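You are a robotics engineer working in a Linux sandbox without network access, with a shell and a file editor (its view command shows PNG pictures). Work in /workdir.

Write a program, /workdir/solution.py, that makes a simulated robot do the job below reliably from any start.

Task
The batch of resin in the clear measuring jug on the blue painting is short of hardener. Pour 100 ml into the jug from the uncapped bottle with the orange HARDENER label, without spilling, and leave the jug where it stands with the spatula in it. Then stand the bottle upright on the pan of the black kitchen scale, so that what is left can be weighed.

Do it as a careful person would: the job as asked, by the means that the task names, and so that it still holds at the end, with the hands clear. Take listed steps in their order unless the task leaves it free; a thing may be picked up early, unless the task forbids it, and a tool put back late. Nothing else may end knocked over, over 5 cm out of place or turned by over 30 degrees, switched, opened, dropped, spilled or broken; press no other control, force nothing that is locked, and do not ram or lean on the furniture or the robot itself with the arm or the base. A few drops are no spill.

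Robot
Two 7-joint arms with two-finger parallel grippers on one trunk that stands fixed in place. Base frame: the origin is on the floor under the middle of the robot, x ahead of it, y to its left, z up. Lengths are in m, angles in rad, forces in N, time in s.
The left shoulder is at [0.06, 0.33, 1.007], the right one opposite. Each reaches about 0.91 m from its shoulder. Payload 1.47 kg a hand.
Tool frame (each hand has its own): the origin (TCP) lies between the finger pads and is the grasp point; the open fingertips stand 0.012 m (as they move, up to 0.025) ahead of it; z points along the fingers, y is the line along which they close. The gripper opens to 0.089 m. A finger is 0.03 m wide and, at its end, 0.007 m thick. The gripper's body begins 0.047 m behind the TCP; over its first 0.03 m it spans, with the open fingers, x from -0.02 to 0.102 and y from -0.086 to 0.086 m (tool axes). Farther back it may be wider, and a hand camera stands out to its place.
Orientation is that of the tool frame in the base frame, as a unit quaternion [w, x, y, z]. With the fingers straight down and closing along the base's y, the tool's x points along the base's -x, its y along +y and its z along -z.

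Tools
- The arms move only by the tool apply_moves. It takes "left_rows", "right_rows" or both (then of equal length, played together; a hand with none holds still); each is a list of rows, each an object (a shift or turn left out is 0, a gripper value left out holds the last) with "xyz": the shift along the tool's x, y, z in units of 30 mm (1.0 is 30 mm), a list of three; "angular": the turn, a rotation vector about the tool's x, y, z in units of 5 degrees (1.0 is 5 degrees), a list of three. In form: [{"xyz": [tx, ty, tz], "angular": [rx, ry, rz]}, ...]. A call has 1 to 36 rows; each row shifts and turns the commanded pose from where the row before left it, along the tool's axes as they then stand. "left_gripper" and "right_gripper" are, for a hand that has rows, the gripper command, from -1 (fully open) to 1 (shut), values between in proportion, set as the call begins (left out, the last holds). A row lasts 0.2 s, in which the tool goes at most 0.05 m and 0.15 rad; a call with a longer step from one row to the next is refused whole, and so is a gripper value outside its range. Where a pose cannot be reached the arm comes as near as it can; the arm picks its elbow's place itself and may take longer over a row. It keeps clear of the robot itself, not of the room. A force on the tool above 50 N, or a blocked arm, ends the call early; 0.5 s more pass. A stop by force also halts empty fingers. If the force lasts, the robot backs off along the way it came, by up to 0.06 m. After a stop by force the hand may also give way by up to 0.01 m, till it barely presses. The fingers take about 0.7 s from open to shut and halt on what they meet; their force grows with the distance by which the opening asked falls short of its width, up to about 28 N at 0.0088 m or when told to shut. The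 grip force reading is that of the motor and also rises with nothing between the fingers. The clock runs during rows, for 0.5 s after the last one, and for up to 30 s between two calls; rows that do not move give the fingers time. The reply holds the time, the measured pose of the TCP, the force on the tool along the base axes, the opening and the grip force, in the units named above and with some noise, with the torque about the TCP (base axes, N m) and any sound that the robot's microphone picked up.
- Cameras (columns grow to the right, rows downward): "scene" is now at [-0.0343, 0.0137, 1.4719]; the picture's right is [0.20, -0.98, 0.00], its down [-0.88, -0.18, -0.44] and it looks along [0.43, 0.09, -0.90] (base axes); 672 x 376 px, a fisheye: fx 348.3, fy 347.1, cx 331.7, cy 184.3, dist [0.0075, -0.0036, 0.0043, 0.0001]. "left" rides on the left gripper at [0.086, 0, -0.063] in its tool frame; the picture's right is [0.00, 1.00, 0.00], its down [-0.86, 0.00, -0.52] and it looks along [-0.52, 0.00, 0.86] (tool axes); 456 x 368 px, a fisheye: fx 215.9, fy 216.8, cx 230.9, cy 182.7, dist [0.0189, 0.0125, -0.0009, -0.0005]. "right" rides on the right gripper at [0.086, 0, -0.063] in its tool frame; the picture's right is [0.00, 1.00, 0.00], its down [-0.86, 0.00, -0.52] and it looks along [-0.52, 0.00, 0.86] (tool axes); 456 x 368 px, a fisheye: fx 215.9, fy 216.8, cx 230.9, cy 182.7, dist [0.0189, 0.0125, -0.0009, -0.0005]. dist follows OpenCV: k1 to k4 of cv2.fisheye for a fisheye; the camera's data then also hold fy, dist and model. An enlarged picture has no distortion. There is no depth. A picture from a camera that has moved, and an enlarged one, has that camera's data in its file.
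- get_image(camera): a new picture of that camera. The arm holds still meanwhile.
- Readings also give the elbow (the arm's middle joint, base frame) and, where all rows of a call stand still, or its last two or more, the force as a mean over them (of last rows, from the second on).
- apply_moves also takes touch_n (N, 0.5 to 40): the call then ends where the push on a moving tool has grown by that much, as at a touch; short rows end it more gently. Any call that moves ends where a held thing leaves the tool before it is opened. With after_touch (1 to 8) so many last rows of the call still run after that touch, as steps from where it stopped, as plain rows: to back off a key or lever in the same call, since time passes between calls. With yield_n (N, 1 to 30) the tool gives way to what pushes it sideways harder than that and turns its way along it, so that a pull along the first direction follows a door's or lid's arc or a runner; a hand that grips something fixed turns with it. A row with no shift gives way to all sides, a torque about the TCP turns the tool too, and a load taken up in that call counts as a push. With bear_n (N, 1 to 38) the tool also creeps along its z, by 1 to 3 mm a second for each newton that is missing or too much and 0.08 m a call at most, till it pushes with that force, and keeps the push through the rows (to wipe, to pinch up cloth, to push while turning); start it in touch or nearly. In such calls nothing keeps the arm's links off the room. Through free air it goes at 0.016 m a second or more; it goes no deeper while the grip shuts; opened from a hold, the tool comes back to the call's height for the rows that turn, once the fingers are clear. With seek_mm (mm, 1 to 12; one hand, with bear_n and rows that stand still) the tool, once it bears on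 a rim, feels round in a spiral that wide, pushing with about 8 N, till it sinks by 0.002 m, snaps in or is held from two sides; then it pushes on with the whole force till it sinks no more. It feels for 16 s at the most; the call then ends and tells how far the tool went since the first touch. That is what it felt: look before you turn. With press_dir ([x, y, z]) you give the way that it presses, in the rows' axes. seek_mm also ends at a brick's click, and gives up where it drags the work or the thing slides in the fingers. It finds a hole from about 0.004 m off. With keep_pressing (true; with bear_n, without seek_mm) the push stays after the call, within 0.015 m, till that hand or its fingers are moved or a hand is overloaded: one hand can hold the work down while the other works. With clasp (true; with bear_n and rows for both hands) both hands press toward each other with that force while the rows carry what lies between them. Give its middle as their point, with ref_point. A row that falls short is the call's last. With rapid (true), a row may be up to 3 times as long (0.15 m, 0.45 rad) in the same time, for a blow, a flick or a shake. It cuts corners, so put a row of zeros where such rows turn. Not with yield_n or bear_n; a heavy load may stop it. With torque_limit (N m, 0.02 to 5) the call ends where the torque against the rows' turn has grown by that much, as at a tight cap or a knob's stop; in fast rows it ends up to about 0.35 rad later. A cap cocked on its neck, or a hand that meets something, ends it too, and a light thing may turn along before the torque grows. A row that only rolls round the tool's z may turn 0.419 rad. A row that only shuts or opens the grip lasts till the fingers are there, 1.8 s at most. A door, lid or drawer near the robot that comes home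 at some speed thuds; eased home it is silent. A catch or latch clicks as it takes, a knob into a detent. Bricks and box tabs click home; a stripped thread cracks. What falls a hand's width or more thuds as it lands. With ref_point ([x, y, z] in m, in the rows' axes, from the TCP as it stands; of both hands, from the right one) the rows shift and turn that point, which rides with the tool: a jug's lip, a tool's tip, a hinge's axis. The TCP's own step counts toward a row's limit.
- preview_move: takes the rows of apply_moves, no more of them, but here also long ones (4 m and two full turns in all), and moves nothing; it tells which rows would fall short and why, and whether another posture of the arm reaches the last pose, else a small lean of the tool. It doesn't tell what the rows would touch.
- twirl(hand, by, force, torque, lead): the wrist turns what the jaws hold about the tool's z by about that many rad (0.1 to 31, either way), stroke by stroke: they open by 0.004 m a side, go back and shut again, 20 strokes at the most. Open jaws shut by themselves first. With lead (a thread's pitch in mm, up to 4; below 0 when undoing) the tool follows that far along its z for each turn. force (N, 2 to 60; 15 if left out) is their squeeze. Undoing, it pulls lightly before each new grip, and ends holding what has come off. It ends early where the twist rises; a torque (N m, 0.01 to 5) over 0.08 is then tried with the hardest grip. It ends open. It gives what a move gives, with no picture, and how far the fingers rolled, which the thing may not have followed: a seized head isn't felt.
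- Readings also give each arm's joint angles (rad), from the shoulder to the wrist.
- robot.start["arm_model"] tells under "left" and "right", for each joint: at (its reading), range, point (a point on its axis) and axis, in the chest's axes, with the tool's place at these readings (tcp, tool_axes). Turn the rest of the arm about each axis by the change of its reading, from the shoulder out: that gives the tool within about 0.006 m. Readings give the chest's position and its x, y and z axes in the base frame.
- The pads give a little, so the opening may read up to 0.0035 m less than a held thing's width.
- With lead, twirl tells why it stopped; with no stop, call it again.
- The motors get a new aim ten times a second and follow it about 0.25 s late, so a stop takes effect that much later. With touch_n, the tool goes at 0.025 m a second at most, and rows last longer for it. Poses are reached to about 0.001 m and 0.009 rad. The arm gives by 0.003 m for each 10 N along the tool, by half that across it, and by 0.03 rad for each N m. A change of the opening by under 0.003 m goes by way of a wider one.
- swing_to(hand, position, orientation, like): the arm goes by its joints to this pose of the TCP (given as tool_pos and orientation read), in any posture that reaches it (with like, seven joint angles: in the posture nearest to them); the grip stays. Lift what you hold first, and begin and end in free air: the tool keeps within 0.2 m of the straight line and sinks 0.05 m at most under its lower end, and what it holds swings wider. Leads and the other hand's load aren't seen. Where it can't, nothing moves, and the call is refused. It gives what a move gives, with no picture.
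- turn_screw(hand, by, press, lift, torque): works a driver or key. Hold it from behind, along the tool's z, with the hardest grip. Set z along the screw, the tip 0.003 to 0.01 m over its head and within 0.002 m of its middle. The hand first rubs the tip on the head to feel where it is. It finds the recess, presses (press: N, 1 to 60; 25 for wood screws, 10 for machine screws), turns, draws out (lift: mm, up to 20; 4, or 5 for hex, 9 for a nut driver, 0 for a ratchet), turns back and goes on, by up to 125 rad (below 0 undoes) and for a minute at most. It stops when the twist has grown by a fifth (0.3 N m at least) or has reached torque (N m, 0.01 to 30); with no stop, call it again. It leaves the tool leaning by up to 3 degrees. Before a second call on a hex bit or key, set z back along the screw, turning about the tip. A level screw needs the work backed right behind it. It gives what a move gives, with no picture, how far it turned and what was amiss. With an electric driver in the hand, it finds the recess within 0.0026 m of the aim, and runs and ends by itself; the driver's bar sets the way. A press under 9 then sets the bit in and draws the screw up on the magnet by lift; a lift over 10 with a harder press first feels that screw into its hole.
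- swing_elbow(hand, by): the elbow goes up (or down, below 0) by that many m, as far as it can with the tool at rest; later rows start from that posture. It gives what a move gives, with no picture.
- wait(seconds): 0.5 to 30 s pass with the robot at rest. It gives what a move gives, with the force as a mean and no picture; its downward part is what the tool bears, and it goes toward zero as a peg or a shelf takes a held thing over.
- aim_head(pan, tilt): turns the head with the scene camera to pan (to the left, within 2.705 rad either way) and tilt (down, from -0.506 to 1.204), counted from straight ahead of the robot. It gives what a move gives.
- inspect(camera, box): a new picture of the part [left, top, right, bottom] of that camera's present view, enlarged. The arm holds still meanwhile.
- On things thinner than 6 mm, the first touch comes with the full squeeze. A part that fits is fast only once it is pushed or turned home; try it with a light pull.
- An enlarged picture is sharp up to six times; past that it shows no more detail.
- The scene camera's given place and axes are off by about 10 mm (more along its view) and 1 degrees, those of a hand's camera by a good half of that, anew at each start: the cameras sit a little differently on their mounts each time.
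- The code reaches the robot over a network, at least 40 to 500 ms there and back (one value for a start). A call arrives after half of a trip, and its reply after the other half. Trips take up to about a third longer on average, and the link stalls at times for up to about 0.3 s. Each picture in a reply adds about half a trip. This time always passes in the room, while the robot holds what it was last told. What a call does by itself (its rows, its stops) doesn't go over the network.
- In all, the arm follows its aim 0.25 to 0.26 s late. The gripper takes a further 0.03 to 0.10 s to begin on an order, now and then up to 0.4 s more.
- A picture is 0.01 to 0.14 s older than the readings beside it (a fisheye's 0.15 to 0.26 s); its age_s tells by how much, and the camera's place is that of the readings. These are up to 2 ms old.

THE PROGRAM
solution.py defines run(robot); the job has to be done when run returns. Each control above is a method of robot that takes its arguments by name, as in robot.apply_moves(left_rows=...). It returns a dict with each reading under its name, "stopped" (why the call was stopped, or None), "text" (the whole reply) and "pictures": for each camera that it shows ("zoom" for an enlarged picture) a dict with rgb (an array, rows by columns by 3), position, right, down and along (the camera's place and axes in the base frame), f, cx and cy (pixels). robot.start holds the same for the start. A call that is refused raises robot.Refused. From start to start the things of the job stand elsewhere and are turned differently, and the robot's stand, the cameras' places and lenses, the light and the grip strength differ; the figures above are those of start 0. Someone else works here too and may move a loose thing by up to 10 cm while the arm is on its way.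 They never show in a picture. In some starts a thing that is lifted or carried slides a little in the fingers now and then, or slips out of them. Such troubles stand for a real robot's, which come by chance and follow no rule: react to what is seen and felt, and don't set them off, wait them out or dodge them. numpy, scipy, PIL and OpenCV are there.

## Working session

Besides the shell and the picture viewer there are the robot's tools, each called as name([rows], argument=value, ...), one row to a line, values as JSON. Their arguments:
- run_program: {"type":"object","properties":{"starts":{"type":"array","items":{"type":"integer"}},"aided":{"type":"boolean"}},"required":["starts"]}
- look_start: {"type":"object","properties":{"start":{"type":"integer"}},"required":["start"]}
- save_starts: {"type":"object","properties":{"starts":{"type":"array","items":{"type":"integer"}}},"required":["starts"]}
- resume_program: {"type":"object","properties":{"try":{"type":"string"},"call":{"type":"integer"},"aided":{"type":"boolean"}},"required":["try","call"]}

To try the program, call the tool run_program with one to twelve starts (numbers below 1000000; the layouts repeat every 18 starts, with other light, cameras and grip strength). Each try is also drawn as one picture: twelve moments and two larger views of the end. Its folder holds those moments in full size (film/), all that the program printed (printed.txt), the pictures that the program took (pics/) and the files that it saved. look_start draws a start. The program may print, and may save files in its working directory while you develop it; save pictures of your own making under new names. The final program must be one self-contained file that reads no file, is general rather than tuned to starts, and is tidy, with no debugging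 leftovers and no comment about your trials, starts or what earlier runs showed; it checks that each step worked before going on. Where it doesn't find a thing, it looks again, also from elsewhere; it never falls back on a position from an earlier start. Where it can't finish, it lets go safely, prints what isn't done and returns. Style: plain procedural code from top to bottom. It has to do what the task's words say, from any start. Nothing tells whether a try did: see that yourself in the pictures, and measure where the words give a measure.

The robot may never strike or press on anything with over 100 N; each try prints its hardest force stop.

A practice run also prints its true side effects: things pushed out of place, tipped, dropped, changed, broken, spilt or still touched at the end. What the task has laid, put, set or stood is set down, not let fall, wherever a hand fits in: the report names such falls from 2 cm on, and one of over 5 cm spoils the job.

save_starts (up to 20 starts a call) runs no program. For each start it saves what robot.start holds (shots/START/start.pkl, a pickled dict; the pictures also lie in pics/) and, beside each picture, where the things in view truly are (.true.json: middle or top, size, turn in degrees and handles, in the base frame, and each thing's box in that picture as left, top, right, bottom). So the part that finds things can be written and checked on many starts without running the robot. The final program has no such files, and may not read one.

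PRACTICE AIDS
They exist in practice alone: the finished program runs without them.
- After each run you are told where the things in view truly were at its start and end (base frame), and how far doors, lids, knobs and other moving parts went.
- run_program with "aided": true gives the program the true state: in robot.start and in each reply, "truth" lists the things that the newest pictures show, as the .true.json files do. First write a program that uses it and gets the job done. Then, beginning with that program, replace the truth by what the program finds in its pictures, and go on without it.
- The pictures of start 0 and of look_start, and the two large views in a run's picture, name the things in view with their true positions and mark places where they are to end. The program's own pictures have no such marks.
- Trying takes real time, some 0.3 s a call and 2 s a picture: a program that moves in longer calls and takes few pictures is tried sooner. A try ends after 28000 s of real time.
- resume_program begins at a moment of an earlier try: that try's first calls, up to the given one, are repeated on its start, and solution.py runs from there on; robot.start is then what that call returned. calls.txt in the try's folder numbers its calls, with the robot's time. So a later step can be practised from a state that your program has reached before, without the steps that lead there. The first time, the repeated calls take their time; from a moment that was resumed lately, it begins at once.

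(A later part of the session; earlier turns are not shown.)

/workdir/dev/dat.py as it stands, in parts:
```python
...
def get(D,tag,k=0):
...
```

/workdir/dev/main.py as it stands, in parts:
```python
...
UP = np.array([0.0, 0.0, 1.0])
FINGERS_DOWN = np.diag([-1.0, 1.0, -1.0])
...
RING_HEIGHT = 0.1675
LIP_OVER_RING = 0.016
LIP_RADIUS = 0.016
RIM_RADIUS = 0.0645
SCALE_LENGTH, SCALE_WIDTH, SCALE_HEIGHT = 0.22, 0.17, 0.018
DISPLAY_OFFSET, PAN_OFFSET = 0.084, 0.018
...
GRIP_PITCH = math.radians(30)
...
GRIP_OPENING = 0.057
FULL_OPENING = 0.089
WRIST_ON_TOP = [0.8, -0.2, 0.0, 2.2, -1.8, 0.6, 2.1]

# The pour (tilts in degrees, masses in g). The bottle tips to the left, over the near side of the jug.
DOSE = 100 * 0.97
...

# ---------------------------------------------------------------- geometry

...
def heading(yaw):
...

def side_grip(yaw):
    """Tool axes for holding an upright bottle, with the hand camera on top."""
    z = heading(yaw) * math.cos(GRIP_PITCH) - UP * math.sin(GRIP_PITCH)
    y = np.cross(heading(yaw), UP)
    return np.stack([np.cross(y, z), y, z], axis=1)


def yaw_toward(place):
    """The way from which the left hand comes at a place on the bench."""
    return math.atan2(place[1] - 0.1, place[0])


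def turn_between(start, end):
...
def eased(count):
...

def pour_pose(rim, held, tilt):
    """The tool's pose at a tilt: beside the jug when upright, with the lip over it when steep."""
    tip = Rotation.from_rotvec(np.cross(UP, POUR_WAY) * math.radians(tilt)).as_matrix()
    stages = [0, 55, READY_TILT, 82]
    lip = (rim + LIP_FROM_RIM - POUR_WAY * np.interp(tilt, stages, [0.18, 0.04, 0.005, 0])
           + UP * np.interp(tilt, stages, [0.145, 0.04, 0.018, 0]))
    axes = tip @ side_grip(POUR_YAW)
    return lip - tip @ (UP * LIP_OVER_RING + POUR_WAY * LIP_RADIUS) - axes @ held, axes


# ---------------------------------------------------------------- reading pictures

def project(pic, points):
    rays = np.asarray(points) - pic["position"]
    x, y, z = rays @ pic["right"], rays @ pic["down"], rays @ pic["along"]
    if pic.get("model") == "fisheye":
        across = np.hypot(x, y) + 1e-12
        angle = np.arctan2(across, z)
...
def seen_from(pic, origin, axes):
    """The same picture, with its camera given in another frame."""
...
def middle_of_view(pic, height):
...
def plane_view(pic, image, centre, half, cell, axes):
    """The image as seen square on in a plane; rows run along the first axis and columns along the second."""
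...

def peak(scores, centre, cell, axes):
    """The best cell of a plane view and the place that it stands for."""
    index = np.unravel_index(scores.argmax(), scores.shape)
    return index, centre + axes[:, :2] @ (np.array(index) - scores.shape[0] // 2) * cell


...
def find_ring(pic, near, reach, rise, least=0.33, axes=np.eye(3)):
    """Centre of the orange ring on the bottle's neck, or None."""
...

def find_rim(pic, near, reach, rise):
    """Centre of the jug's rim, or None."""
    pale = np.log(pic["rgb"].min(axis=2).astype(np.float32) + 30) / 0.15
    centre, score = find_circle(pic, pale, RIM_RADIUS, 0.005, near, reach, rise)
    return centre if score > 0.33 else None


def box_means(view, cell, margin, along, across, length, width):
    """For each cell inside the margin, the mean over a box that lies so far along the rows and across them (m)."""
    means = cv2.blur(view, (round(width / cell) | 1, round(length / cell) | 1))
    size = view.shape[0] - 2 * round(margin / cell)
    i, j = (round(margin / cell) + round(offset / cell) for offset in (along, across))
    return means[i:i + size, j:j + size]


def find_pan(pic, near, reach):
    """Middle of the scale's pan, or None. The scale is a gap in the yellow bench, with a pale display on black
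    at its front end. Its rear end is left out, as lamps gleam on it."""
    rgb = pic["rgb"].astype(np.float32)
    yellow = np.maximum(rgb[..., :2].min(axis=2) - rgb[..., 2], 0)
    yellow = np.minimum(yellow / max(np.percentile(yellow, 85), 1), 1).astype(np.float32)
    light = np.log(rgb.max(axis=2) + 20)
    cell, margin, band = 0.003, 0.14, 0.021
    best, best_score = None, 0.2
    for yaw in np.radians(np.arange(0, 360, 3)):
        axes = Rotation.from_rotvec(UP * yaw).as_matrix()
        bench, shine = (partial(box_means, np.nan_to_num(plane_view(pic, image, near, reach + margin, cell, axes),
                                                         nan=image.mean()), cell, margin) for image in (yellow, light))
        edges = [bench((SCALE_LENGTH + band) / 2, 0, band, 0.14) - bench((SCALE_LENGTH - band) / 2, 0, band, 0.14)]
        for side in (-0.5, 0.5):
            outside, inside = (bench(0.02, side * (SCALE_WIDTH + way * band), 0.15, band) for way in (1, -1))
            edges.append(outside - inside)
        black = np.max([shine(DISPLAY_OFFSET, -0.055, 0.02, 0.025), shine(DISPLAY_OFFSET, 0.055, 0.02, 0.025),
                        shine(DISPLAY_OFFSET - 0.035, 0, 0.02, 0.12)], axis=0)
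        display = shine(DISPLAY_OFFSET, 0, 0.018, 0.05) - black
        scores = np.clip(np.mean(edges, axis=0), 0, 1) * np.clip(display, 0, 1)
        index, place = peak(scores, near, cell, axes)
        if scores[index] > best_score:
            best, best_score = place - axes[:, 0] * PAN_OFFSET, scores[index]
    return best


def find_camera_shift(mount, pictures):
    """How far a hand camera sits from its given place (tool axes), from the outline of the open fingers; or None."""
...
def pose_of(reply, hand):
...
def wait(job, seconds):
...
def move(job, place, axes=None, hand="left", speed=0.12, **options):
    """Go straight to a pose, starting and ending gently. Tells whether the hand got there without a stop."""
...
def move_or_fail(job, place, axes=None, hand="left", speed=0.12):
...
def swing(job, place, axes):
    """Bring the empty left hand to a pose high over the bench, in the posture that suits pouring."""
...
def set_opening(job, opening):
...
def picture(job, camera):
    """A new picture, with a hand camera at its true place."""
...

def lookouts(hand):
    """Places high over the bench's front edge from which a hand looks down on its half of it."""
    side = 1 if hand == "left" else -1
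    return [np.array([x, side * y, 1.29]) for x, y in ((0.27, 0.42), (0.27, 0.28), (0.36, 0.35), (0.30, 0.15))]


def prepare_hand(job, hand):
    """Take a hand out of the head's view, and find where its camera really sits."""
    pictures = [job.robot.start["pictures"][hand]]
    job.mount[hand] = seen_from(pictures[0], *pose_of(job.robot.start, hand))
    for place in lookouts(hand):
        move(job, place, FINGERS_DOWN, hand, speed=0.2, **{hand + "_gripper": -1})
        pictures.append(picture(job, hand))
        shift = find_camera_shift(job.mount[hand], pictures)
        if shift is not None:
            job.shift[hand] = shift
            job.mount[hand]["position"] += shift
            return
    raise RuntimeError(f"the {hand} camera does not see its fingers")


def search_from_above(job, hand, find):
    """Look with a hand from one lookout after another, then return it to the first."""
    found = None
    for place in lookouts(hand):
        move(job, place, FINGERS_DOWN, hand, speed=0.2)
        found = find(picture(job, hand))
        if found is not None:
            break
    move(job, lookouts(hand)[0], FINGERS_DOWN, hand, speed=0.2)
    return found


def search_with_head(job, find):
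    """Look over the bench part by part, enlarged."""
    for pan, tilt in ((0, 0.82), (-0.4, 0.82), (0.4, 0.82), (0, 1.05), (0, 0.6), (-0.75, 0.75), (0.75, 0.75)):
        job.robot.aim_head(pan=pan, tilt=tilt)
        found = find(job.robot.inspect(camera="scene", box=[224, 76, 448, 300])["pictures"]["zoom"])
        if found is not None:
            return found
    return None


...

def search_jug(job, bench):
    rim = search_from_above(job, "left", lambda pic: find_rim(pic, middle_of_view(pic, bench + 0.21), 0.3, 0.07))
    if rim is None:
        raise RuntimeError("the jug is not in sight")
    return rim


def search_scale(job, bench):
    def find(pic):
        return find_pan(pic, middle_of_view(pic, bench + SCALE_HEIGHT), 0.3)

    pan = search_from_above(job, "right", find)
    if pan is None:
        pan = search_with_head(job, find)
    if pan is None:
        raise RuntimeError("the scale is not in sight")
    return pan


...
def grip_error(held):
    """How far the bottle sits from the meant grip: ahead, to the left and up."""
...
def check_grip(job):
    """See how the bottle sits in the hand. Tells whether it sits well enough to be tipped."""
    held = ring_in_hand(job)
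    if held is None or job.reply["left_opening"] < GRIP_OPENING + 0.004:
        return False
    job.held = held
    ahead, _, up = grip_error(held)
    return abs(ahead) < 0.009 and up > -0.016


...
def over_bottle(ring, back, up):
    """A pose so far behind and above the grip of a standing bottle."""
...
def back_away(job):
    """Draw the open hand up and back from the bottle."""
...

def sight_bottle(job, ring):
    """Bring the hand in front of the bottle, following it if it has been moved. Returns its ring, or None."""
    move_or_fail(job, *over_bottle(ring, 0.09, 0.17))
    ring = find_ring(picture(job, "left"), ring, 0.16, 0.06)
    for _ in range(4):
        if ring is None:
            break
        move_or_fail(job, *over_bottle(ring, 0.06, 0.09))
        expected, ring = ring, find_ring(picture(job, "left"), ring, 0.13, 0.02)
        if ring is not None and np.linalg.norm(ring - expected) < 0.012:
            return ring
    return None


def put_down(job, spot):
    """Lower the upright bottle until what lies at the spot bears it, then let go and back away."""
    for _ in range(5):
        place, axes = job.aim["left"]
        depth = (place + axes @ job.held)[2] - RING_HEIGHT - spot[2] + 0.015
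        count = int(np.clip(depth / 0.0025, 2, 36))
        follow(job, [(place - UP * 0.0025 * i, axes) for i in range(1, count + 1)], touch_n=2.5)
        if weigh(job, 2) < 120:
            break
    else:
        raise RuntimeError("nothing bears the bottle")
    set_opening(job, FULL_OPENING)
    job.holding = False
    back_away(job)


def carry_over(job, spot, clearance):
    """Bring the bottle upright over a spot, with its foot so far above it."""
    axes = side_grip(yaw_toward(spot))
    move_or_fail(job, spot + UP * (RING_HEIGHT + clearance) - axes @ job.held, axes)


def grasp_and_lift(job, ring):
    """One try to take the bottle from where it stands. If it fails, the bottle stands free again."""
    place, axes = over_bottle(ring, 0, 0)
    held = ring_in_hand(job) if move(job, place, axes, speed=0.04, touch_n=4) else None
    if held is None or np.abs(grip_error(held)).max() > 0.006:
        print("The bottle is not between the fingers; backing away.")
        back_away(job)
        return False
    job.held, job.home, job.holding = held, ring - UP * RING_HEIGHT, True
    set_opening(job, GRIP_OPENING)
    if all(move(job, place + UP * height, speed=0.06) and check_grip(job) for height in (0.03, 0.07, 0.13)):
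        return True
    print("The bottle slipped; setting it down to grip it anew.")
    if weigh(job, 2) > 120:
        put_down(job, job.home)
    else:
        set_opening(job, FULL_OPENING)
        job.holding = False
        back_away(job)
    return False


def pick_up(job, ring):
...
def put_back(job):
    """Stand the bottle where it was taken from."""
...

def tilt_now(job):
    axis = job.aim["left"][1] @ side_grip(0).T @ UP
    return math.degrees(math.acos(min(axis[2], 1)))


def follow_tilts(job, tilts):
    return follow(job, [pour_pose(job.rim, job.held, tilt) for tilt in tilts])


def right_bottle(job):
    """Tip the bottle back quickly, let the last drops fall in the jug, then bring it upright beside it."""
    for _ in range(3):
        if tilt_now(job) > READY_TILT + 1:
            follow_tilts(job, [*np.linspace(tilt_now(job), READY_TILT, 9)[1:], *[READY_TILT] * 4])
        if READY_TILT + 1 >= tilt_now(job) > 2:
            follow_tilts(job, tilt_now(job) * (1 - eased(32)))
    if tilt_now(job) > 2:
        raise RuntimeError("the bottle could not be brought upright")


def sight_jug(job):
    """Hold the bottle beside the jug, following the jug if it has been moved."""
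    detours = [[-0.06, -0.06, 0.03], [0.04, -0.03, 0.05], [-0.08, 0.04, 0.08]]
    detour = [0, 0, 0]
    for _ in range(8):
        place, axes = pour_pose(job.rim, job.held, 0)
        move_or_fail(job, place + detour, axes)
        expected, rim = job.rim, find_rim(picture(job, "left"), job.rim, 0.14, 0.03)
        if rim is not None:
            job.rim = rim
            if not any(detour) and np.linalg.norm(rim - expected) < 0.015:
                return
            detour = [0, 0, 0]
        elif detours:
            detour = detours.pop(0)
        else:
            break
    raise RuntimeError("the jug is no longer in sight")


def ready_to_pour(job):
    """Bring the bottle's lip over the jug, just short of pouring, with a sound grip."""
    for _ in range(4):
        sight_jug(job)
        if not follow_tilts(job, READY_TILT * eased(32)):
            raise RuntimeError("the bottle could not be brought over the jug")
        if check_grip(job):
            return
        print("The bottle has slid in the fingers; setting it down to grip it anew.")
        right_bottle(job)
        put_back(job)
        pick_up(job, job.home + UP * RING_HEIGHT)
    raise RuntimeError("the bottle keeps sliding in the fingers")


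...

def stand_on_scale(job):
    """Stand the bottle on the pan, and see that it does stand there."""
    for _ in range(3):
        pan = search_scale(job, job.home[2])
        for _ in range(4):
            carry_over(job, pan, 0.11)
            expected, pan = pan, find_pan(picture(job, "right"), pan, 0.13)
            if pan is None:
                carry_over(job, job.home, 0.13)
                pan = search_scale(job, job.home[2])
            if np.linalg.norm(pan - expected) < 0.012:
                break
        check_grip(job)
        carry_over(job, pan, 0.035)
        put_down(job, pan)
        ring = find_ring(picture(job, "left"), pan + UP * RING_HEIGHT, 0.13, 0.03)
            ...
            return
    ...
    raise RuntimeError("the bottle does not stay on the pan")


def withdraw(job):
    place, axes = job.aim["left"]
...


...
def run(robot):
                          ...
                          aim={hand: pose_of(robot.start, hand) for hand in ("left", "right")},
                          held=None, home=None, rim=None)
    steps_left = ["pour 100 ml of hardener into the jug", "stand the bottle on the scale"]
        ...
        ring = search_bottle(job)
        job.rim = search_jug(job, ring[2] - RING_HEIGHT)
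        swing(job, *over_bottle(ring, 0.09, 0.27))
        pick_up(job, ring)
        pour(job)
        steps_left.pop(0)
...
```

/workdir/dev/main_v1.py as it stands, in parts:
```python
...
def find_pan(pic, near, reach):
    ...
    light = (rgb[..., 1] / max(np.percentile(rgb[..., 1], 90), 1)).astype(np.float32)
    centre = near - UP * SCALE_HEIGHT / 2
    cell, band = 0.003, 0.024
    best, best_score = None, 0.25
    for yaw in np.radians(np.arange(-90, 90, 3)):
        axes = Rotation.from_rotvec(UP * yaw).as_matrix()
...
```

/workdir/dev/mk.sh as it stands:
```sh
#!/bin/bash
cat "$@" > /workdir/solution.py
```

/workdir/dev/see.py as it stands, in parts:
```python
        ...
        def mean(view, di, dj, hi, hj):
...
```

```bash
cd /workdir/dev && python3 - <<'E'
s=open('main.py').read()
def rep(a,b,cnt=1):
    global s
    assert s.count(a)>=1,a
    s=s.replace(a,b)
def between(a,b,new):
    global s
    i=s.index(a); j=s.index(b,i); s=s[:i]+new+s[j:]

between('# The pour (tilts','# ------', '''# The pour (tilts in degrees, masses in g). The bottle tips to the left, over the near side of the jug, and in the
# plane in which the fingers close, so that its weight cannot turn it between the pads.
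DOSE = 100 * 0.98
POUR_YAW = math.radians(-10)
LIP_FROM_RIM = np.array([-0.031, -0.022, 0.065])
READY_TILT, STEEPEST_TILT = 70.0, 95.0
# Held level, the bottle stops running at about LEVEL_MASS, and at MASS_PER_DEGREE more for each degree short of
# that. One short dip lets out the square of the excess, divided by DIP_SPREAD.
LEVEL_MASS, MASS_PER_DEGREE, DIP_SPREAD = 165.0, 20.0, 440.0


''')
between('def side_grip','def yaw_toward','''def side_grip(yaw, pitch=GRIP_PITCH):
    """Tool axes for holding an upright bottle, with the hand camera on top."""
    z = heading(yaw) * math.cos(pitch) - UP * math.sin(pitch)
    y = np.cross(heading(yaw), UP)
    return np.stack([np.cross(y, z), y, z], axis=1)


''')
between('def pour_pose','# ------','''def pour_pose(rim, held, tilt):
    """The tool's pose at a tilt: beside the jug when upright, with the lip over it when steep."""
    way = np.cross(UP, heading(POUR_YAW))
    tip = Rotation.from_rotvec(np.cross(UP, way) * math.radians(tilt)).as_matrix()
    stages = [0, 55, READY_TILT, 87]
    lip = (rim + LIP_FROM_RIM - way * np.interp(tilt, stages, [0.17, 0.045, 0.005, 0])
           + UP * np.interp(tilt, stages, [0.135, 0.045, 0.025, 0]))
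    axes = tip @ side_grip(POUR_YAW)
    return lip - tip @ (UP * LIP_OVER_RING + way * LIP_RADIUS) - axes @ held, axes


def tilt_of(axes):
    """How far a hand with these axes has tipped the bottle (degrees)."""
    return math.degrees(math.atan2(axes[2, 1], axes[2, 0] / math.cos(GRIP_PITCH)))


''')
between('def find_rim','def box_means','''def rate_rim(pic, near, reach, rise):
    """Centre and score of what looks most like the jug's rim."""
    pale = np.log(pic["rgb"].min(axis=2).astype(np.float32) + 30) / 0.15
    return find_circle(pic, pale, RIM_RADIUS, 0.005, near, reach, rise)


def find_rim(pic, near, reach, rise):
    """Centre of the jug's rim, or None."""
    centre, score = rate_rim(pic, near, reach, rise)
    return centre if score > 0.35 else None


''')
rep('''    cell, margin, band = 0.003, 0.14, 0.021
    best, best_score = None, 0.2
''','''    centre = near - UP * SCALE_HEIGHT / 2
    cell, margin, band = 0.003, 0.14, 0.021
    best, best_score = None, 0.18
''')
rep('''        bench, shine = (partial(box_means, np.nan_to_num(plane_view(pic, image, near, reach + margin, cell, axes),
                                                         nan=image.mean()), cell, margin) for image in (yellow, light))
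''','''        views = (plane_view(pic, image, centre, reach + margin, cell, axes) for image in (yellow, light))
        bench, shine = (partial(box_means, np.nan_to_num(view), cell, margin) for view in views)
''')
rep("light = np.log(rgb.max(axis=2) + 20)","light = np.log((rgb.max(axis=2) + 20) / 150)")
rep('''peak(scores, near, cell, axes)
        if scores[index] > best_score:
            best, best_score = place - axes[:, 0] * PAN_OFFSET, scores[index]''','''peak(scores, centre, cell, axes)
        if scores[index] > best_score:
            best, best_score = place - axes[:, 0] * PAN_OFFSET + UP * SCALE_HEIGHT / 2, scores[index]''')
between('def lookouts','def search_with_head','''def lookouts(hand):
    """Places high over the bench from which a hand looks down on its half of it. The first is out of the way."""
    side = 1 if hand == "left" else -1
    return [np.array([x, side * y, 1.29]) for x, y in ((0.27, 0.42), (0.42, 0.38), (0.30, 0.26), (0.45, 0.26))]


def prepare_hand(job, hand):
    """Take a hand out of the head's view, and find where its camera really sits."""
    pictures = [job.robot.start["pictures"][hand]]
    job.mount[hand] = seen_from(pictures[0], *pose_of(job.robot.start, hand))
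    for place in lookouts(hand):
        move(job, place, FINGERS_DOWN, hand, speed=0.2, **{hand + "_gripper": -1})
        pictures.append(picture(job, hand))
        shift = find_camera_shift(job.mount[hand], pictures)
        if shift is not None:
            job.shift[hand] = shift
            job.mount[hand]["position"] += shift
            move(job, lookouts(hand)[0], hand=hand, speed=0.2)
            return
    raise RuntimeError(f"the {hand} camera does not see its fingers")


def search_from_above(job, hand, find):
    """Look with a hand from one lookout after another, until two looks agree. Then take it out of the way."""
    finds, agreed = [], None
    for place in lookouts(hand):
        move(job, place, hand=hand, speed=0.2)
        found = find(picture(job, hand))
        if found is not None:
            if any(np.linalg.norm(found - earlier) < 0.03 for earlier in finds):
                agreed = found
                break
            finds.append(found)
    move(job, lookouts(hand)[0], hand=hand, speed=0.2)
    return finds[-1] if agreed is None and finds else agreed


''')
rep('''    return abs(ahead) < 0.009 and up > -0.016''','''    return abs(ahead) < 0.009 and up > -0.013''')
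between('def sight_bottle','def grasp_and_lift','''def sight_bottle(job, ring):
    """Bring the hand up to the bottle step by step, following it if it has been moved. Returns its ring, or None."""
    for _ in range(4):
        for back, up, leeway in ((0.09, 0.17, 0.05), (0.06, 0.09, 0.012), (0.035, 0.05, 0.008)):
            move_or_fail(job, *over_bottle(ring, back, up))
            expected, ring = ring, find_ring(picture(job, "left"), ring, 0.16, up / 3)
            if ring is None or np.linalg.norm(ring - expected) > leeway:
                break
        else:
            return ring
        print("The bottle is not where it was seen before.")
        move_or_fail(job, *over_bottle(expected, 0.09, 0.17))
        if ring is None:
            ring = find_ring(picture(job, "left"), expected, 0.16, 0.06)
        if ring is None:
            break
    return None


def let_go(job):
    set_opening(job, FULL_OPENING)
    job.holding = False
    back_away(job)


def put_down(job, spot):
    """Lower the bottle until what lies at the spot bears it, then let go and back away."""
    for _ in range(4):
        place, axes = job.aim["left"]
        depth = (place + axes @ job.held)[2] - RING_HEIGHT - spot[2] + 0.015
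        count = int(np.clip(depth / 0.0025, 2, 36))
        follow(job, [(place - UP * 0.0025 * i, axes) for i in range(1, count + 1)], touch_n=2.5)
        for _ in range(6):
            if weigh(job, 2) < BORNE_MASS:
                let_go(job)
                return
            place, axes = job.aim["left"]
            follow(job, [(place - UP * 0.0008, axes)])
    raise RuntimeError("nothing bears the bottle")


def carry_over(job, spot, clearance):
    """Bring the bottle upright over a spot, with its foot so far above it, even if it has turned between the pads."""
    ahead, _, up = side_grip(0) @ job.held
    lean = np.clip(math.atan2(ahead - job.ahead, max(up, 0.025)), -0.25, 0.15)
    axes = side_grip(yaw_toward(spot), GRIP_PITCH - lean)
    move_or_fail(job, spot + UP * (RING_HEIGHT + clearance) - axes @ job.held, axes)


''')
rep('''    job.held, job.home, job.holding = held, ring - UP * RING_HEIGHT, True
''','''    job.held, job.ahead, job.home, job.holding = held, grip_error(held)[0], ring - UP * RING_HEIGHT, True
''')
rep('''    if weigh(job, 2) > 120:
        put_down(job, job.home)
    else:
        set_opening(job, FULL_OPENING)
        job.holding = False
        back_away(job)
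''','''    if weigh(job, 2) > BORNE_MASS:
        put_down(job, job.home)
    else:
        let_go(job)
''')
rep('''WRIST_ON_TOP = [''','''BORNE_MASS = 100.0
WRIST_ON_TOP = [''')
between('def tilt_now','def follow_tilts','''def tilt_now(job):
    return tilt_of(job.aim["left"][1])


''')
between('def right_bottle','def sight_jug','''def stop_flow(job):
    """Tip the bottle back quickly, and keep its lip over the jug."""
    for _ in range(3):
        if tilt_now(job) > READY_TILT + 1:
            follow_tilts(job, [*np.linspace(tilt_now(job), READY_TILT, 9)[1:], *[READY_TILT] * 4])


def right_bottle(job):
    """Bring the bottle upright beside the jug."""
    stop_flow(job)
    for _ in range(3):
        if tilt_now(job) > 2:
            follow_tilts(job, tilt_now(job) * (1 - eased(32)))
    if tilt_now(job) > 2:
        raise RuntimeError("the bottle could not be brought upright")


''')
between('def ready_to_pour','# ------','''def rim_score(job):
    """How well the part of the rim that the tipped hand can see lies where it should."""
    return rate_rim(picture(job, "left"), job.rim, 0.006, 0.004)[1]


def hold_over_jug(job):
    """See to it that the bottle's lip is over the jug, just short of pouring, and that the grip is sound."""
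    for _ in range(14):
        if not check_grip(job):
            print("The bottle has slid in the fingers; setting it down to grip it anew.")
            right_bottle(job)
            put_back(job)
            pick_up(job, job.home + UP * RING_HEIGHT)
        elif tilt_now(job) < 2:
            sight_jug(job)
            if check_grip(job):
                if not follow_tilts(job, READY_TILT * eased(32)):
                    raise RuntimeError("the bottle could not be brought over the jug")
                job.rim_score = rim_score(job)
        elif rim_score(job) < 0.6 * job.rim_score:
            print("The jug is not where it was; looking for it anew.")
            right_bottle(job)
        else:
            return
    raise RuntimeError("the bottle cannot be held steadily over the jug")


def weigh_over_jug(job, count):
    """The mean of so many weighings of the bottle, each with its grip checked first."""
    masses = []
    for _ in range(count):
        hold_over_jug(job)
        masses.append(weigh(job, 30))
    return np.mean(masses)


def dip(job, tilt):
    """Let one portion out. Returns the tilt that the hand really got to."""
    hold_over_jug(job)
    follow_tilts(job, [*np.linspace(READY_TILT, tilt - 5, 7)[1:], *np.linspace(tilt - 5, tilt, 7)[1:], *[tilt] * 7])
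    reached = tilt_of(pose_of(job.reply, "left")[1])
    stop_flow(job)
    wait(job, 3)
    return reached


def pour(job):
    """Pour in ever smaller portions, learning from each how steep the next must be."""
    full = mass = weigh_over_jug(job, 4)
    level_mass = LEVEL_MASS
    for count in range(10):
        missing = DOSE - job.poured
        if missing < 4:
            break
        portion = missing * (0.55 if count == 0 else 0.75 if missing > 16 else 0.95)
        tilt = 90 - (mass - level_mass - math.sqrt(DIP_SPREAD * portion)) / MASS_PER_DEGREE
        tilt = dip(job, np.clip(tilt, READY_TILT + 8, STEEPEST_TILT))
        before, mass = mass, weigh_over_jug(job, 1)
        if full - mass > DOSE - 20:
            mass = (mass + weigh_over_jug(job, 1)) / 2
        if job.reply["left_opening"] < GRIP_OPENING + 0.004:
            raise RuntimeError("the bottle is no longer in the hand")
        job.poured = full - mass
        print(f"Tipped to {tilt:.1f} degrees: {job.poured:.0f} g poured so far.")
        shown = before - math.sqrt(DIP_SPREAD * max(before - mass, 0)) - (90 - tilt) * MASS_PER_DEGREE
        level_mass += (shown - level_mass) * portion / (portion + 25)
    right_bottle(job)
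    if job.poured < DOSE - 8:
        raise RuntimeError("too little hardener comes out")


''')
between('def stand_on_scale','def withdraw','''def sight_scale(job):
    """Hold the bottle over the scale's pan, following the scale if it has been moved. Returns the pan's middle."""
    pan = search_scale(job)
    for _ in range(5):
        check_grip(job)
        carry_over(job, pan, 0.11)
        expected, pan = pan, find_pan(picture(job, "right"), pan, 0.13)
        if pan is None:
            carry_over(job, job.home, 0.13)
            pan = search_scale(job)
        if np.linalg.norm(pan - expected) < 0.02:
            return pan
    raise RuntimeError("the scale does not stay in one place")


def stand_on_scale(job):
    """Stand the bottle on the pan, and see that it does stand there."""
    for _ in range(3):
        pan = sight_scale(job)
        check_grip(job)
        carry_over(job, pan, 0.035)
        put_down(job, pan)
        meant = pan + UP * RING_HEIGHT
        ring = find_ring(picture(job, "left"), meant, 0.13, 0.03)
        pan_now = find_pan(picture(job, "right"), pan, 0.13)
        if pan_now is not None:
            meant = pan_now + UP * RING_HEIGHT
        if ring is not None and np.linalg.norm(ring - meant) < 0.035 and abs(ring[2] - meant[2]) < 0.011:
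            return
        print("The bottle does not stand in the middle of the pan; picking it up again.")
        pick_up(job, pan + UP * RING_HEIGHT if ring is None else ring)
    raise RuntimeError("the bottle does not stay on the pan")


''')
rep('''def search_jug(job, bench):
    rim = search_from_above(job, "left", lambda pic: find_rim(pic, middle_of_view(pic, bench + 0.21), 0.3, 0.07))''','''def search_jug(job):
    rim = search_from_above(job, "left", lambda pic: find_rim(pic, middle_of_view(pic, job.bench + 0.21), 0.3, 0.06))''')
rep('''def search_scale(job, bench):
    def find(pic):
        return find_pan(pic, middle_of_view(pic, bench + SCALE_HEIGHT), 0.3)''','''def search_scale(job):
    def find(pic):
        return find_pan(pic, middle_of_view(pic, job.bench + SCALE_HEIGHT), 0.3)''')
rep('''        job.rim = search_jug(job, ring[2] - RING_HEIGHT)
        swing(job, *over_bottle(ring, 0.09, 0.27))
        pick_up(job, ring)
''','''        job.bench = ring[2] - RING_HEIGHT
        job.rim = search_jug(job)
        swing(job, *over_bottle(ring, 0.09, 0.27))
        pick_up(job, ring)
        job.bench = job.home[2]
''')
rep("held=None, home=None, rim=None)","held=None, ahead=0.0, home=None, bench=None, rim=None, rim_score=0.0)")
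open('main.py','w').write(s)
E
cat > spy.py <<'E'

# ---- practice wrapper
import builtins, pickle, time as _time
np.set_printoptions(precision=1, suppress=True, linewidth=200)
_log = open("log.txt", "a"); _T = {}; _DATA = []; _t0 = _time.time()
def print(*a): builtins.print(*a, file=_log, flush=True)
_J = []
def _note(r):
    for t in r.get("truth") or []: _T[t["name"]] = t
class _Spy:
    def __init__(s, r): s.r = r; s.start = r.start; s.Refused = r.Refused; _note(r.start)
    def __getattr__(s, name):
        def call(**kw):
            t = _time.time(); r = getattr(s.r, name)(**kw); _note(r)
            if "time_s" in r: _T["t"] = r["time_s"]
            if r.get("stopped"): print("  STOP", name, r["stopped"][:70], _T["t"], r.get("left_ft_force"))
            if _time.time() - t > 100: print("  slow call", name, round(_time.time() - t))
            for l in r["text"].split("\n"):
                if "sound" in l or "thud" in l: print("  SOUND", l[:100])
            return r
        return call
_fc = find_circle
def find_circle(pic, image, radius, gap, near, reach, rise, axes=np.eye(3)):
    c, sc = _fc(pic, image, radius, gap, near, reach, rise, axes)
    hand = not np.allclose(axes, np.eye(3)); err = ""
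    if radius == RIM_RADIUS and "measuring jug" in _T: err = (c - np.array(_T["measuring jug"]["centre"]) - [.002, -.0175, .07]) * 1000
    elif "hardener bottle" in _T and not hand: err = (c - np.array(_T["hardener bottle"]["centre"]) - [0, 0, .076]) * 1000
    if hand: print("  held", round(float(sc), 2), grip_error(c) * 1000, "tilt", _T.get("hardener bottle", {}).get("tilt"), "open", _J[0].reply["left_opening"], _J[0].reply["left_finger_force"], _T.get("t"))
    else: print("  rim" if radius == RIM_RADIUS else "  ring", round(float(sc), 2), np.round(c * 1000), "err", err, _T.get("t"))
    _DATA.append(("circle", pic, radius, near, reach, rise, axes, c, sc))
    return c, sc
_fp = find_pan
def find_pan(pic, near, reach):
    c = _fp(pic, near, reach); _DATA.append(("pan", pic, near, reach, c))
    print("  pan", None if c is None else np.round(c * 1000), "err", (c - _T["kitchen scale pan"]["top"]) * 1000 if c is not None and "kitchen scale pan" in _T else "", _T.get("t"))
    return c
_ph = prepare_hand
def prepare_hand(job, hand):
    _J[:] = [job]; _ph(job, hand); print("  shift", hand, job.shift[hand] * 1000)
_fo = follow
def follow(job, poses, hand="left", **o):
    ok = _fo(job, poses, hand, **o); p, R = pose_of(job.reply, hand)
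    if not ok and not job.reply["stopped"]: print("  SHORT", hand, np.round(poses[-1][0] * 1000), (p - poses[-1][0]) * 1000, np.degrees(turn_between(R, poses[-1][1])), job.reply[hand + "_joint angles"])
    if hand == "left" and job.holding and tilt_of(R) > 75: print("  peak", round(tilt_of(poses[-1][1]), 2), round(tilt_of(R), 2), (p - poses[-1][0]) * 1000, job.reply["left_joint angles"], _T.get("t"))
    return ok
_we = weigh
def weigh(job, s):
    m = _we(job, s); print("  weigh", s, round(m, 1), _T.get("t"), "real", round(_time.time() - _t0)); return m
_run = run
def run(robot):
    _run(_Spy(robot))
    pickle.dump(_DATA, open("data.pkl", "wb"))
    pic = robot.get_image(camera="right")["pictures"]["right"]
    pans = [e[-1] for e in _DATA if e[0] == "pan" and e[-1] is not None]
    if pans:
        u, v = project(pic, pans[-1] - [.05, 0, 0])
        z = robot.inspect(camera="right", box=[int(u - 55), int(v - 55), int(u + 55), int(v + 55)])["pictures"]["zoom"]
        cv2.imwrite("display.png", z["rgb"][::-1, ::-1, ::-1])
E
python3 - <<'E'
import main as M, numpy as np
held=M.side_grip(0).T@M.UP*.0555
for t in (0,30,70,88,93): print(t, M.tilt_of(M.pour_pose(np.zeros(3),held,t)[1]), M.pour_pose(np.zeros(3),held,t)[0])
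print(M.tilt_of(M.side_grip(-.7,.7)))
E
sed -i 's/None, 0.2\\n/None, 0.18\\n/' p6.py; python3 p6.py; cd .. && sh dev/mk.sh dev/main.py dev/spy.py
```

```text
0 0.0 [-0.06329856 -0.20517424  0.1285    ]
30 29.999999999999993 [-0.0572946  -0.17112411  0.09698827]
70 70.0 [-0.04448558 -0.09848051  0.08058064]
88 87.99999999999999 [-0.04350525 -0.09292077  0.07849494]
93 92.99999999999999 [-0.04325342 -0.0914926   0.08472009]
0.0
20 | right0 0.47 [-2. -6.] | right2 0.48 [-2. -2.] | right3 0.44 [-2. -3.] | tile0 0.03 [173. 506.] | tile1 0.06 [232.  62.] | tile2 0.33 [11. 17.] | start_right 0.37 [-2. -4.] | start_left 0.10 [143. 136.] | look 0.07 [246. 157.]
21 | right0 0.51 [ 2. -1.] | right2 0.54 [ 2. -1.] | right3 0.49 [ 2. -1.] | tile0 0.05 [ -1. 519.] | tile1 0.08 [241.  92.] | tile2 0.40 [-20.  26.] | start_right 0.44 [-0. -5.] | start_left 0.08 [-25. 710.] | look 0.08 [250. 158.]
22 | right0 0.47 [-7. -9.] | right2 0.48 [-5. -4.] | right3 0.41 [-5. -4.] | tile0 0.04 [166. 343.] | tile1 0.09 [265.  45.] | tile2 0.35 [ 16. -10.] | start_right 0.44 [ -4. -10.] | start_left 0.08 [-15.  25.] | look 0.08 [251. 135.]
23 | right0 0.56 [-12.  -7.] | right2 0.57 [-12.  -7.] | right3 0.50 [-12.  -7.] | tile0 0.04 [412. 424.] | tile1 0.05 [266. 224.] | tile2 0.18 [4. 1.] | start_right 0.50 [-10.  -0.] | start_left 0.05 [-27. 702.] | look 0.06 [127. 226.]
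24 | right0 0.47 [-8. -8.] | right2 0.48 [-8. -7.] | right3 0.42 [-8. -4.] | tile0 0.05 [-26. 340.] | tile1 0.10 [293.  35.] | tile2 0.30 [ 31. -20.] | start_right 0.42 [ -7. -12.] | start_left 0.07 [161. 106.] | look 0.07 [254. 142.]
25 | right0 0.52 [ 3. -3.] | right2 0.50 [ 3. -3.] | right3 0.42 [1. 2.] | tile0 0.04 [190. 498.] | tile1 0.07 [136. 352.] | tile2 0.31 [15.  9.] | start_right 0.45 [4. 4.] | start_left 0.08 [-29. 705.] | look 0.08 [252. 156.]
77.82689905166626
27 | 0.57 [-0. -6.] | 0.58 [ 1. -2.]
28 | 0.48 [ -6. -11.] | 0.53 [-6. -6.] | 0.48 [-6. -5.] | 0.43 [ -6. -11.]
29 | 0.50 [ 0. -8.] | 0.50 [ 1. -5.]
```

run_program(starts=[26,23,22,32,28,18], aided=true)

```text
start 26: the program ran to its end; ended at 492 s after 125 calls; force stops 0; side effects: none; picture: runs/017_start26/film.png
truly, at the start (base frame, m): hardener bottle middle [0.573, -0.112, 0.951], turned -9.0 degrees; measuring jug middle [0.541, 0.441, 1.009], turned -90.0 degrees; kitchen scale pan top [0.538, -0.27, 0.878], turned -90.0 degrees; mixing cup middle [0.45, -0.1, 0.906], turned -90.0 degrees; stand cup middle [0.449, 0.227, 0.89], turned -70.0 degrees
truly, at the end (base frame, m): hardener bottle middle [0.531, -0.276, 0.969], turned -21.0 degrees; measuring jug middle [0.541, 0.441, 1.009], turned -90.0 degrees; kitchen scale pan top [0.538, -0.27, 0.878], turned -90.0 degrees; lid middle [0.52, -0.45, 1.038], turned -115.0 degrees; mixing cup middle [0.45, -0.1, 0.906], turned -90.0 degrees; notched spreader middle [0.471, 0.054, 0.861], turned -98.0 degrees; stand cup middle [0.449, 0.227, 0.89], turned -70.0 degrees; resin bottle middle [0.52, -0.45, 0.951], turned -115.0 degrees; mixing cup middle [0.67, 0.0, 0.906], turned -90.0 degrees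; lid middle [0.42, -0.4, 0.868], turned -90.0 degrees; silicone spatula middle [0.576, 0.412, 1.048], turned -106.0 degrees
truly, parts that move: kitchen scale tare button slides from 0 (shut) to 2 (open) mm: -0 at the start, -0 to -0 on the way, -0 at the end; heat gun switch slides from 0 (shut) to 12 (open) mm: 0 at the start, 0 to 0 on the way, 0 at the end; fourth drawer slides from 0 (shut) to 360 (open) mm: 0 at the start, 0 to 0 on the way, 0 at the end; alcohol spray bottle trigger turns from 0 (shut) to 20 (open) degrees: -0 at the start, -0 to -0 on the way, -0 at the end; dial turns from 0 (shut) to 355 (open) degrees: 0 at the start, 0 to 0 on the way, 0 at the end; fifth drawer slides from 0 (shut) to 360 (open) mm: 0 at the start, 0 to 0 on the way, 0 at the end

start 23: the program ran to its end; ended at 431 s after 112 calls; force stops 0; side effects: none; picture: runs/017_start23/film.png
truly, at the start (base frame, m): hardener bottle middle [0.56, -0.069, 0.951], turned 92.0 degrees; measuring jug middle [0.541, 0.391, 1.009], turned -90.0 degrees; kitchen scale pan top [0.538, -0.32, 0.878], turned -90.0 degrees; mixing cup middle [0.45, -0.15, 0.906], turned -90.0 degrees
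truly, at the end (base frame, m): hardener bottle middle [0.52, -0.309, 0.969], turned 67.0 degrees; measuring jug middle [0.541, 0.391, 1.009], turned -90.0 degrees; stand cup middle [0.449, 0.177, 0.89], turned -70.0 degrees; lid middle [0.52, -0.5, 1.038], turned -115.0 degrees; notched spreader middle [0.471, 0.004, 0.861], turned -98.0 degrees; mixing cup middle [0.45, -0.15, 0.906], turned -90.0 degrees; silicone spatula middle [0.576, 0.362, 1.048], turned -106.0 degrees; resin bottle middle [0.52, -0.5, 0.951], turned -115.0 degrees; mixing cup middle [0.67, -0.05, 0.906], turned -90.0 degrees; kitchen scale tare button middle [0.434, -0.375, 0.879], slid to -0.0 (shut 0.0, open 0.002); lid middle [0.42, -0.45, 0.868], turned -90.0 degrees
truly, parts that move: kitchen scale tare button slides from 0 (shut) to 2 (open) mm: -0 at the start, -0 to -0 on the way, -0 at the end; fourth drawer slides from 0 (shut) to 360 (open) mm: 0 at the start, 0 to 0 on the way, 0 at the end; heat gun switch slides from 0 (shut) to 12 (open) mm: 0 at the start, 0 to 0 on the way, 0 at the end; alcohol spray bottle trigger turns from 0 (shut) to 20 (open) degrees: -0 at the start, -0 to -0 on the way, -0 at the end; dial turns from 0 (shut) to 355 (open) degrees: 0 at the start, 0 to 0 on the way, 0 at the end; fifth drawer slides from 0 (shut) to 360 (open) mm: 0 at the start, 0 to 0 on the way, 0 at the end

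start 22: the program ran to its end; ended at 429 s after 108 calls; force stops 0; side effects: none; picture: runs/017_start22/film.png
truly, at the start (base frame, m): hardener bottle middle [0.458, -0.049, 0.951], turned -72.0 degrees; measuring jug middle [0.441, 0.441, 1.009], turned -89.0 degrees; kitchen scale pan top [0.438, -0.27, 0.878], turned -90.0 degrees; lid middle [0.42, -0.45, 1.038], turned -115.0 degrees; resin bottle middle [0.42, -0.45, 0.951], turned -115.0 degrees; kitchen scale tare button middle [0.334, -0.325, 0.879], slid to -0.0 (shut 0.0, open 0.002); lid middle [0.32, -0.4, 0.868], turned -90.0 degrees; kitchen scale middle [0.42, -0.27, 0.869], turned -90.0 degrees; mixing cup middle [0.35, -0.1, 0.906], turned -90.0 degrees; silicone spatula middle [0.476, 0.412, 1.048], turned -106.0 degrees; stand cup middle [0.349, 0.227, 0.89], turned -70.0 degrees; lid middle [0.57, -0.58, 0.953], turned -120.0 degrees; dial middle [0.6, -0.47, 0.908], turned to 0.0 degrees (shut 0.0, open 355.0)
truly, at the end (base frame, m): hardener bottle middle [0.436, -0.28, 0.969], turned -95.0 degrees; measuring jug middle [0.441, 0.441, 1.009], turned -89.0 degrees; kitchen scale pan top [0.438, -0.27, 0.878], turned -90.0 degrees; lid middle [0.42, -0.45, 1.038], turned -115.0 degrees; mixing cup middle [0.35, -0.1, 0.906], turned -90.0 degrees; notched spreader middle [0.371, 0.054, 0.861], turned -98.0 degrees; stand cup middle [0.349, 0.227, 0.89], turned -70.0 degrees; mixing cup middle [0.57, 0.0, 0.906], turned -90.0 degrees; resin bottle middle [0.42, -0.45, 0.951], turned -115.0 degrees; mixing cup middle [0.605, 0.123, 0.906], turned -90.0 degrees; silicone spatula middle [0.475, 0.412, 1.048], turned -106.0 degrees; stand cup middle [0.565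, 0.245, 0.89], turned -10.0 degrees; lid middle [0.32, -0.4, 0.868], turned -90.0 degrees; kitchen scale tare button middle [0.334, -0.325, 0.879], slid to -0.0 (shut 0.0, open 0.002)
truly, parts that move: kitchen scale tare button slides from 0 (shut) to 2 (open) mm: -0 at the start, -0 to -0 on the way, -0 at the end; dial turns from 0 (shut) to 355 (open) degrees: 0 at the start, 0 to 0 on the way, 0 at the end; fourth drawer slides from 0 (shut) to 360 (open) mm: 0 at the start, 0 to 0 on the way, 0 at the end; heat gun switch slides from 0 (shut) to 12 (open) mm: 0 at the start, 0 to 0 on the way, 0 at the end; fifth drawer slides from 0 (shut) to 360 (open) mm: 0 at the start, 0 to 0 on the way, 0 at the end

start 32: the program ran to its end; ended at 418 s after 112 calls; force stops 0; side effects: none; picture: runs/017_start32/film.png
truly, at the start (base frame, m): hardener bottle middle [0.543, -0.224, 0.951], turned 31.0 degrees; measuring jug middle [0.491, 0.341, 1.009], turned -90.0 degrees; kitchen scale pan top [0.488, -0.37, 0.878], turned -90.0 degrees; mixing cup middle [0.4, -0.2, 0.906], turned -90.0 degrees; stand cup middle [0.399, 0.127, 0.89], turned -70.0 degrees; silicone spatula middle [0.526, 0.312, 1.048], turned -106.0 degrees
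truly, at the end (base frame, m): hardener bottle middle [0.486, -0.381, 0.969], turned 20.0 degrees; measuring jug middle [0.491, 0.341, 1.009], turned -90.0 degrees; kitchen scale pan top [0.488, -0.37, 0.878], turned -90.0 degrees; stand cup middle [0.399, 0.127, 0.89], turned -70.0 degrees; lid middle [0.47, -0.55, 1.038], turned -115.0 degrees; silicone spatula middle [0.525, 0.312, 1.048], turned -106.0 degrees; notched spreader middle [0.421, -0.046, 0.861], turned -98.0 degrees; mixing cup middle [0.4, -0.2, 0.906], turned -90.0 degrees; stand cup middle [0.615, 0.145, 0.89], turned -10.0 degrees; mixing cup middle [0.655, 0.023, 0.906], turned -90.0 degrees; mixing cup middle [0.62, -0.1, 0.906], turned -90.0 degrees; resin bottle middle [0.47, -0.55, 0.951], turned -115.0 degrees; kitchen scale tare button middle [0.384, -0.425, 0.879], slid to -0.0 (shut 0.0, open 0.002); lid middle [0.37, -0.5, 0.868], turned -90.0 degrees
truly, parts that move: kitchen scale tare button slides from 0 (shut) to 2 (open) mm: -0 at the start, -0 to -0 on the way, -0 at the end; heat gun switch slides from 0 (shut) to 12 (open) mm: 0 at the start, 0 to 0 on the way, 0 at the end; fourth drawer slides from 0 (shut) to 360 (open) mm: 0 at the start, 0 to 0 on the way, 0 at the end; alcohol spray bottle trigger turns from 0 (shut) to 20 (open) degrees: -0 at the start, -0 to -0 on the way, -0 at the end; dial turns from 0 (shut) to 355 (open) degrees: 0 at the start, 0 to 0 on the way, 0 at the end; fifth drawer slides from 0 (shut) to 360 (open) mm: 0 at the start, 0 to 0 on the way, 0 at the end

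start 28: the program ran to its end; ended at 494 s after 123 calls; force stops 0; side effects: none; picture: runs/017_start28/film.png
truly, at the start (base frame, m): hardener bottle middle [0.569, 0.019, 0.951], turned 163.0 degrees; measuring jug middle [0.541, 0.441, 1.009], turned -90.0 degrees; kitchen scale pan top [0.538, -0.27, 0.878], turned -90.0 degrees; mixing cup middle [0.45, -0.1, 0.906], turned -90.0 degrees; stand cup middle [0.449, 0.227, 0.89], turned -70.0 degrees
truly, at the end (base frame, m): hardener bottle middle [0.537, -0.273, 0.969], turned 135.0 degrees; measuring jug middle [0.541, 0.441, 1.009], turned -90.0 degrees; kitchen scale pan top [0.538, -0.27, 0.878], turned -90.0 degrees; lid middle [0.52, -0.45, 1.038], turned -115.0 degrees; mixing cup middle [0.45, -0.1, 0.906], turned -90.0 degrees; notched spreader middle [0.471, 0.054, 0.861], turned -98.0 degrees; stand cup middle [0.449, 0.227, 0.89], turned -70.0 degrees; resin bottle middle [0.52, -0.45, 0.951], turned -115.0 degrees; mixing cup middle [0.67, 0.0, 0.906], turned -90.0 degrees; lid middle [0.42, -0.4, 0.868], turned -90.0 degrees; silicone spatula middle [0.575, 0.412, 1.048], turned -106.0 degrees
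truly, parts that move: fourth drawer slides from 0 (shut) to 360 (open) mm: 0 at the start, 0 to 0 on the way, 0 at the end; heat gun switch slides from 0 (shut) to 12 (open) mm: 0 at the start, 0 to 0 on the way, 0 at the end; kitchen scale tare button slides from 0 (shut) to 2 (open) mm: -0 at the start, -0 to -0 on the way, -0 at the end; alcohol spray bottle trigger turns from 0 (shut) to 20 (open) degrees: -0 at the start, -0 to -0 on the way, -0 at the end; dial turns from 0 (shut) to 355 (open) degrees: 0 at the start, 0 to 0 on the way, 0 at the end; fifth drawer slides from 0 (shut) to 360 (open) mm: 0 at the start, 0 to 0 on the way, 0 at the end

start 18: the program ran to its end; ended at 491 s after 155 calls; force stops 0; side effects: none; picture: runs/017_start18/film.png
truly, at the start (base frame, m): hardener bottle middle [0.563, -0.112, 0.951], turned 72.0 degrees; measuring jug middle [0.541, 0.391, 1.009], turned -90.0 degrees; kitchen scale pan top [0.538, -0.32, 0.878], turned -90.0 degrees; mixing cup middle [0.45, -0.15, 0.906], turned -90.0 degrees; stand cup middle [0.449, 0.177, 0.89], turned -70.0 degrees; silicone spatula middle [0.576, 0.362, 1.048], turned -106.0 degrees
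truly, at the end (base frame, m): hardener bottle middle [0.537, -0.317, 0.969], turned 66.0 degrees; measuring jug middle [0.541, 0.391, 1.009], turned -90.0 degrees; kitchen scale pan top [0.538, -0.32, 0.878], turned -90.0 degrees; stand cup middle [0.449, 0.177, 0.89], turned -70.0 degrees; lid middle [0.52, -0.5, 1.038], turned -115.0 degrees; notched spreader middle [0.471, 0.004, 0.861], turned -98.0 degrees; mixing cup middle [0.45, -0.15, 0.906], turned -90.0 degrees; silicone spatula middle [0.576, 0.362, 1.048], turned -106.0 degrees; resin bottle middle [0.52, -0.5, 0.951], turned -115.0 degrees; mixing cup middle [0.67, -0.05, 0.906], turned -90.0 degrees; kitchen scale tare button middle [0.434, -0.375, 0.879], slid to -0.0 (shut 0.0, open 0.002); lid middle [0.42, -0.45, 0.868], turned -90.0 degrees
truly, parts that move: kitchen scale tare button slides from 0 (shut) to 2 (open) mm: -0 at the start, -0 to -0 on the way, -0 at the end; heat gun switch slides from 0 (shut) to 12 (open) mm: 0 at the start, 0 to 0 on the way, 0 at the end; fourth drawer slides from 0 (shut) to 360 (open) mm: 0 at the start, 0 to 0 on the way, 0 at the end; alcohol spray bottle trigger turns from 0 (shut) to 20 (open) degrees: -0 at the start, -0 to -0 on the way, -0 at the end; dial turns from 0 (shut) to 355 (open) degrees: 0 at the start, 0 to 0 on the way, 0 at the end; fifth drawer slides from 0 (shut) to 360 (open) mm: 0 at the start, 0 to 0 on the way, 0 at the end
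```

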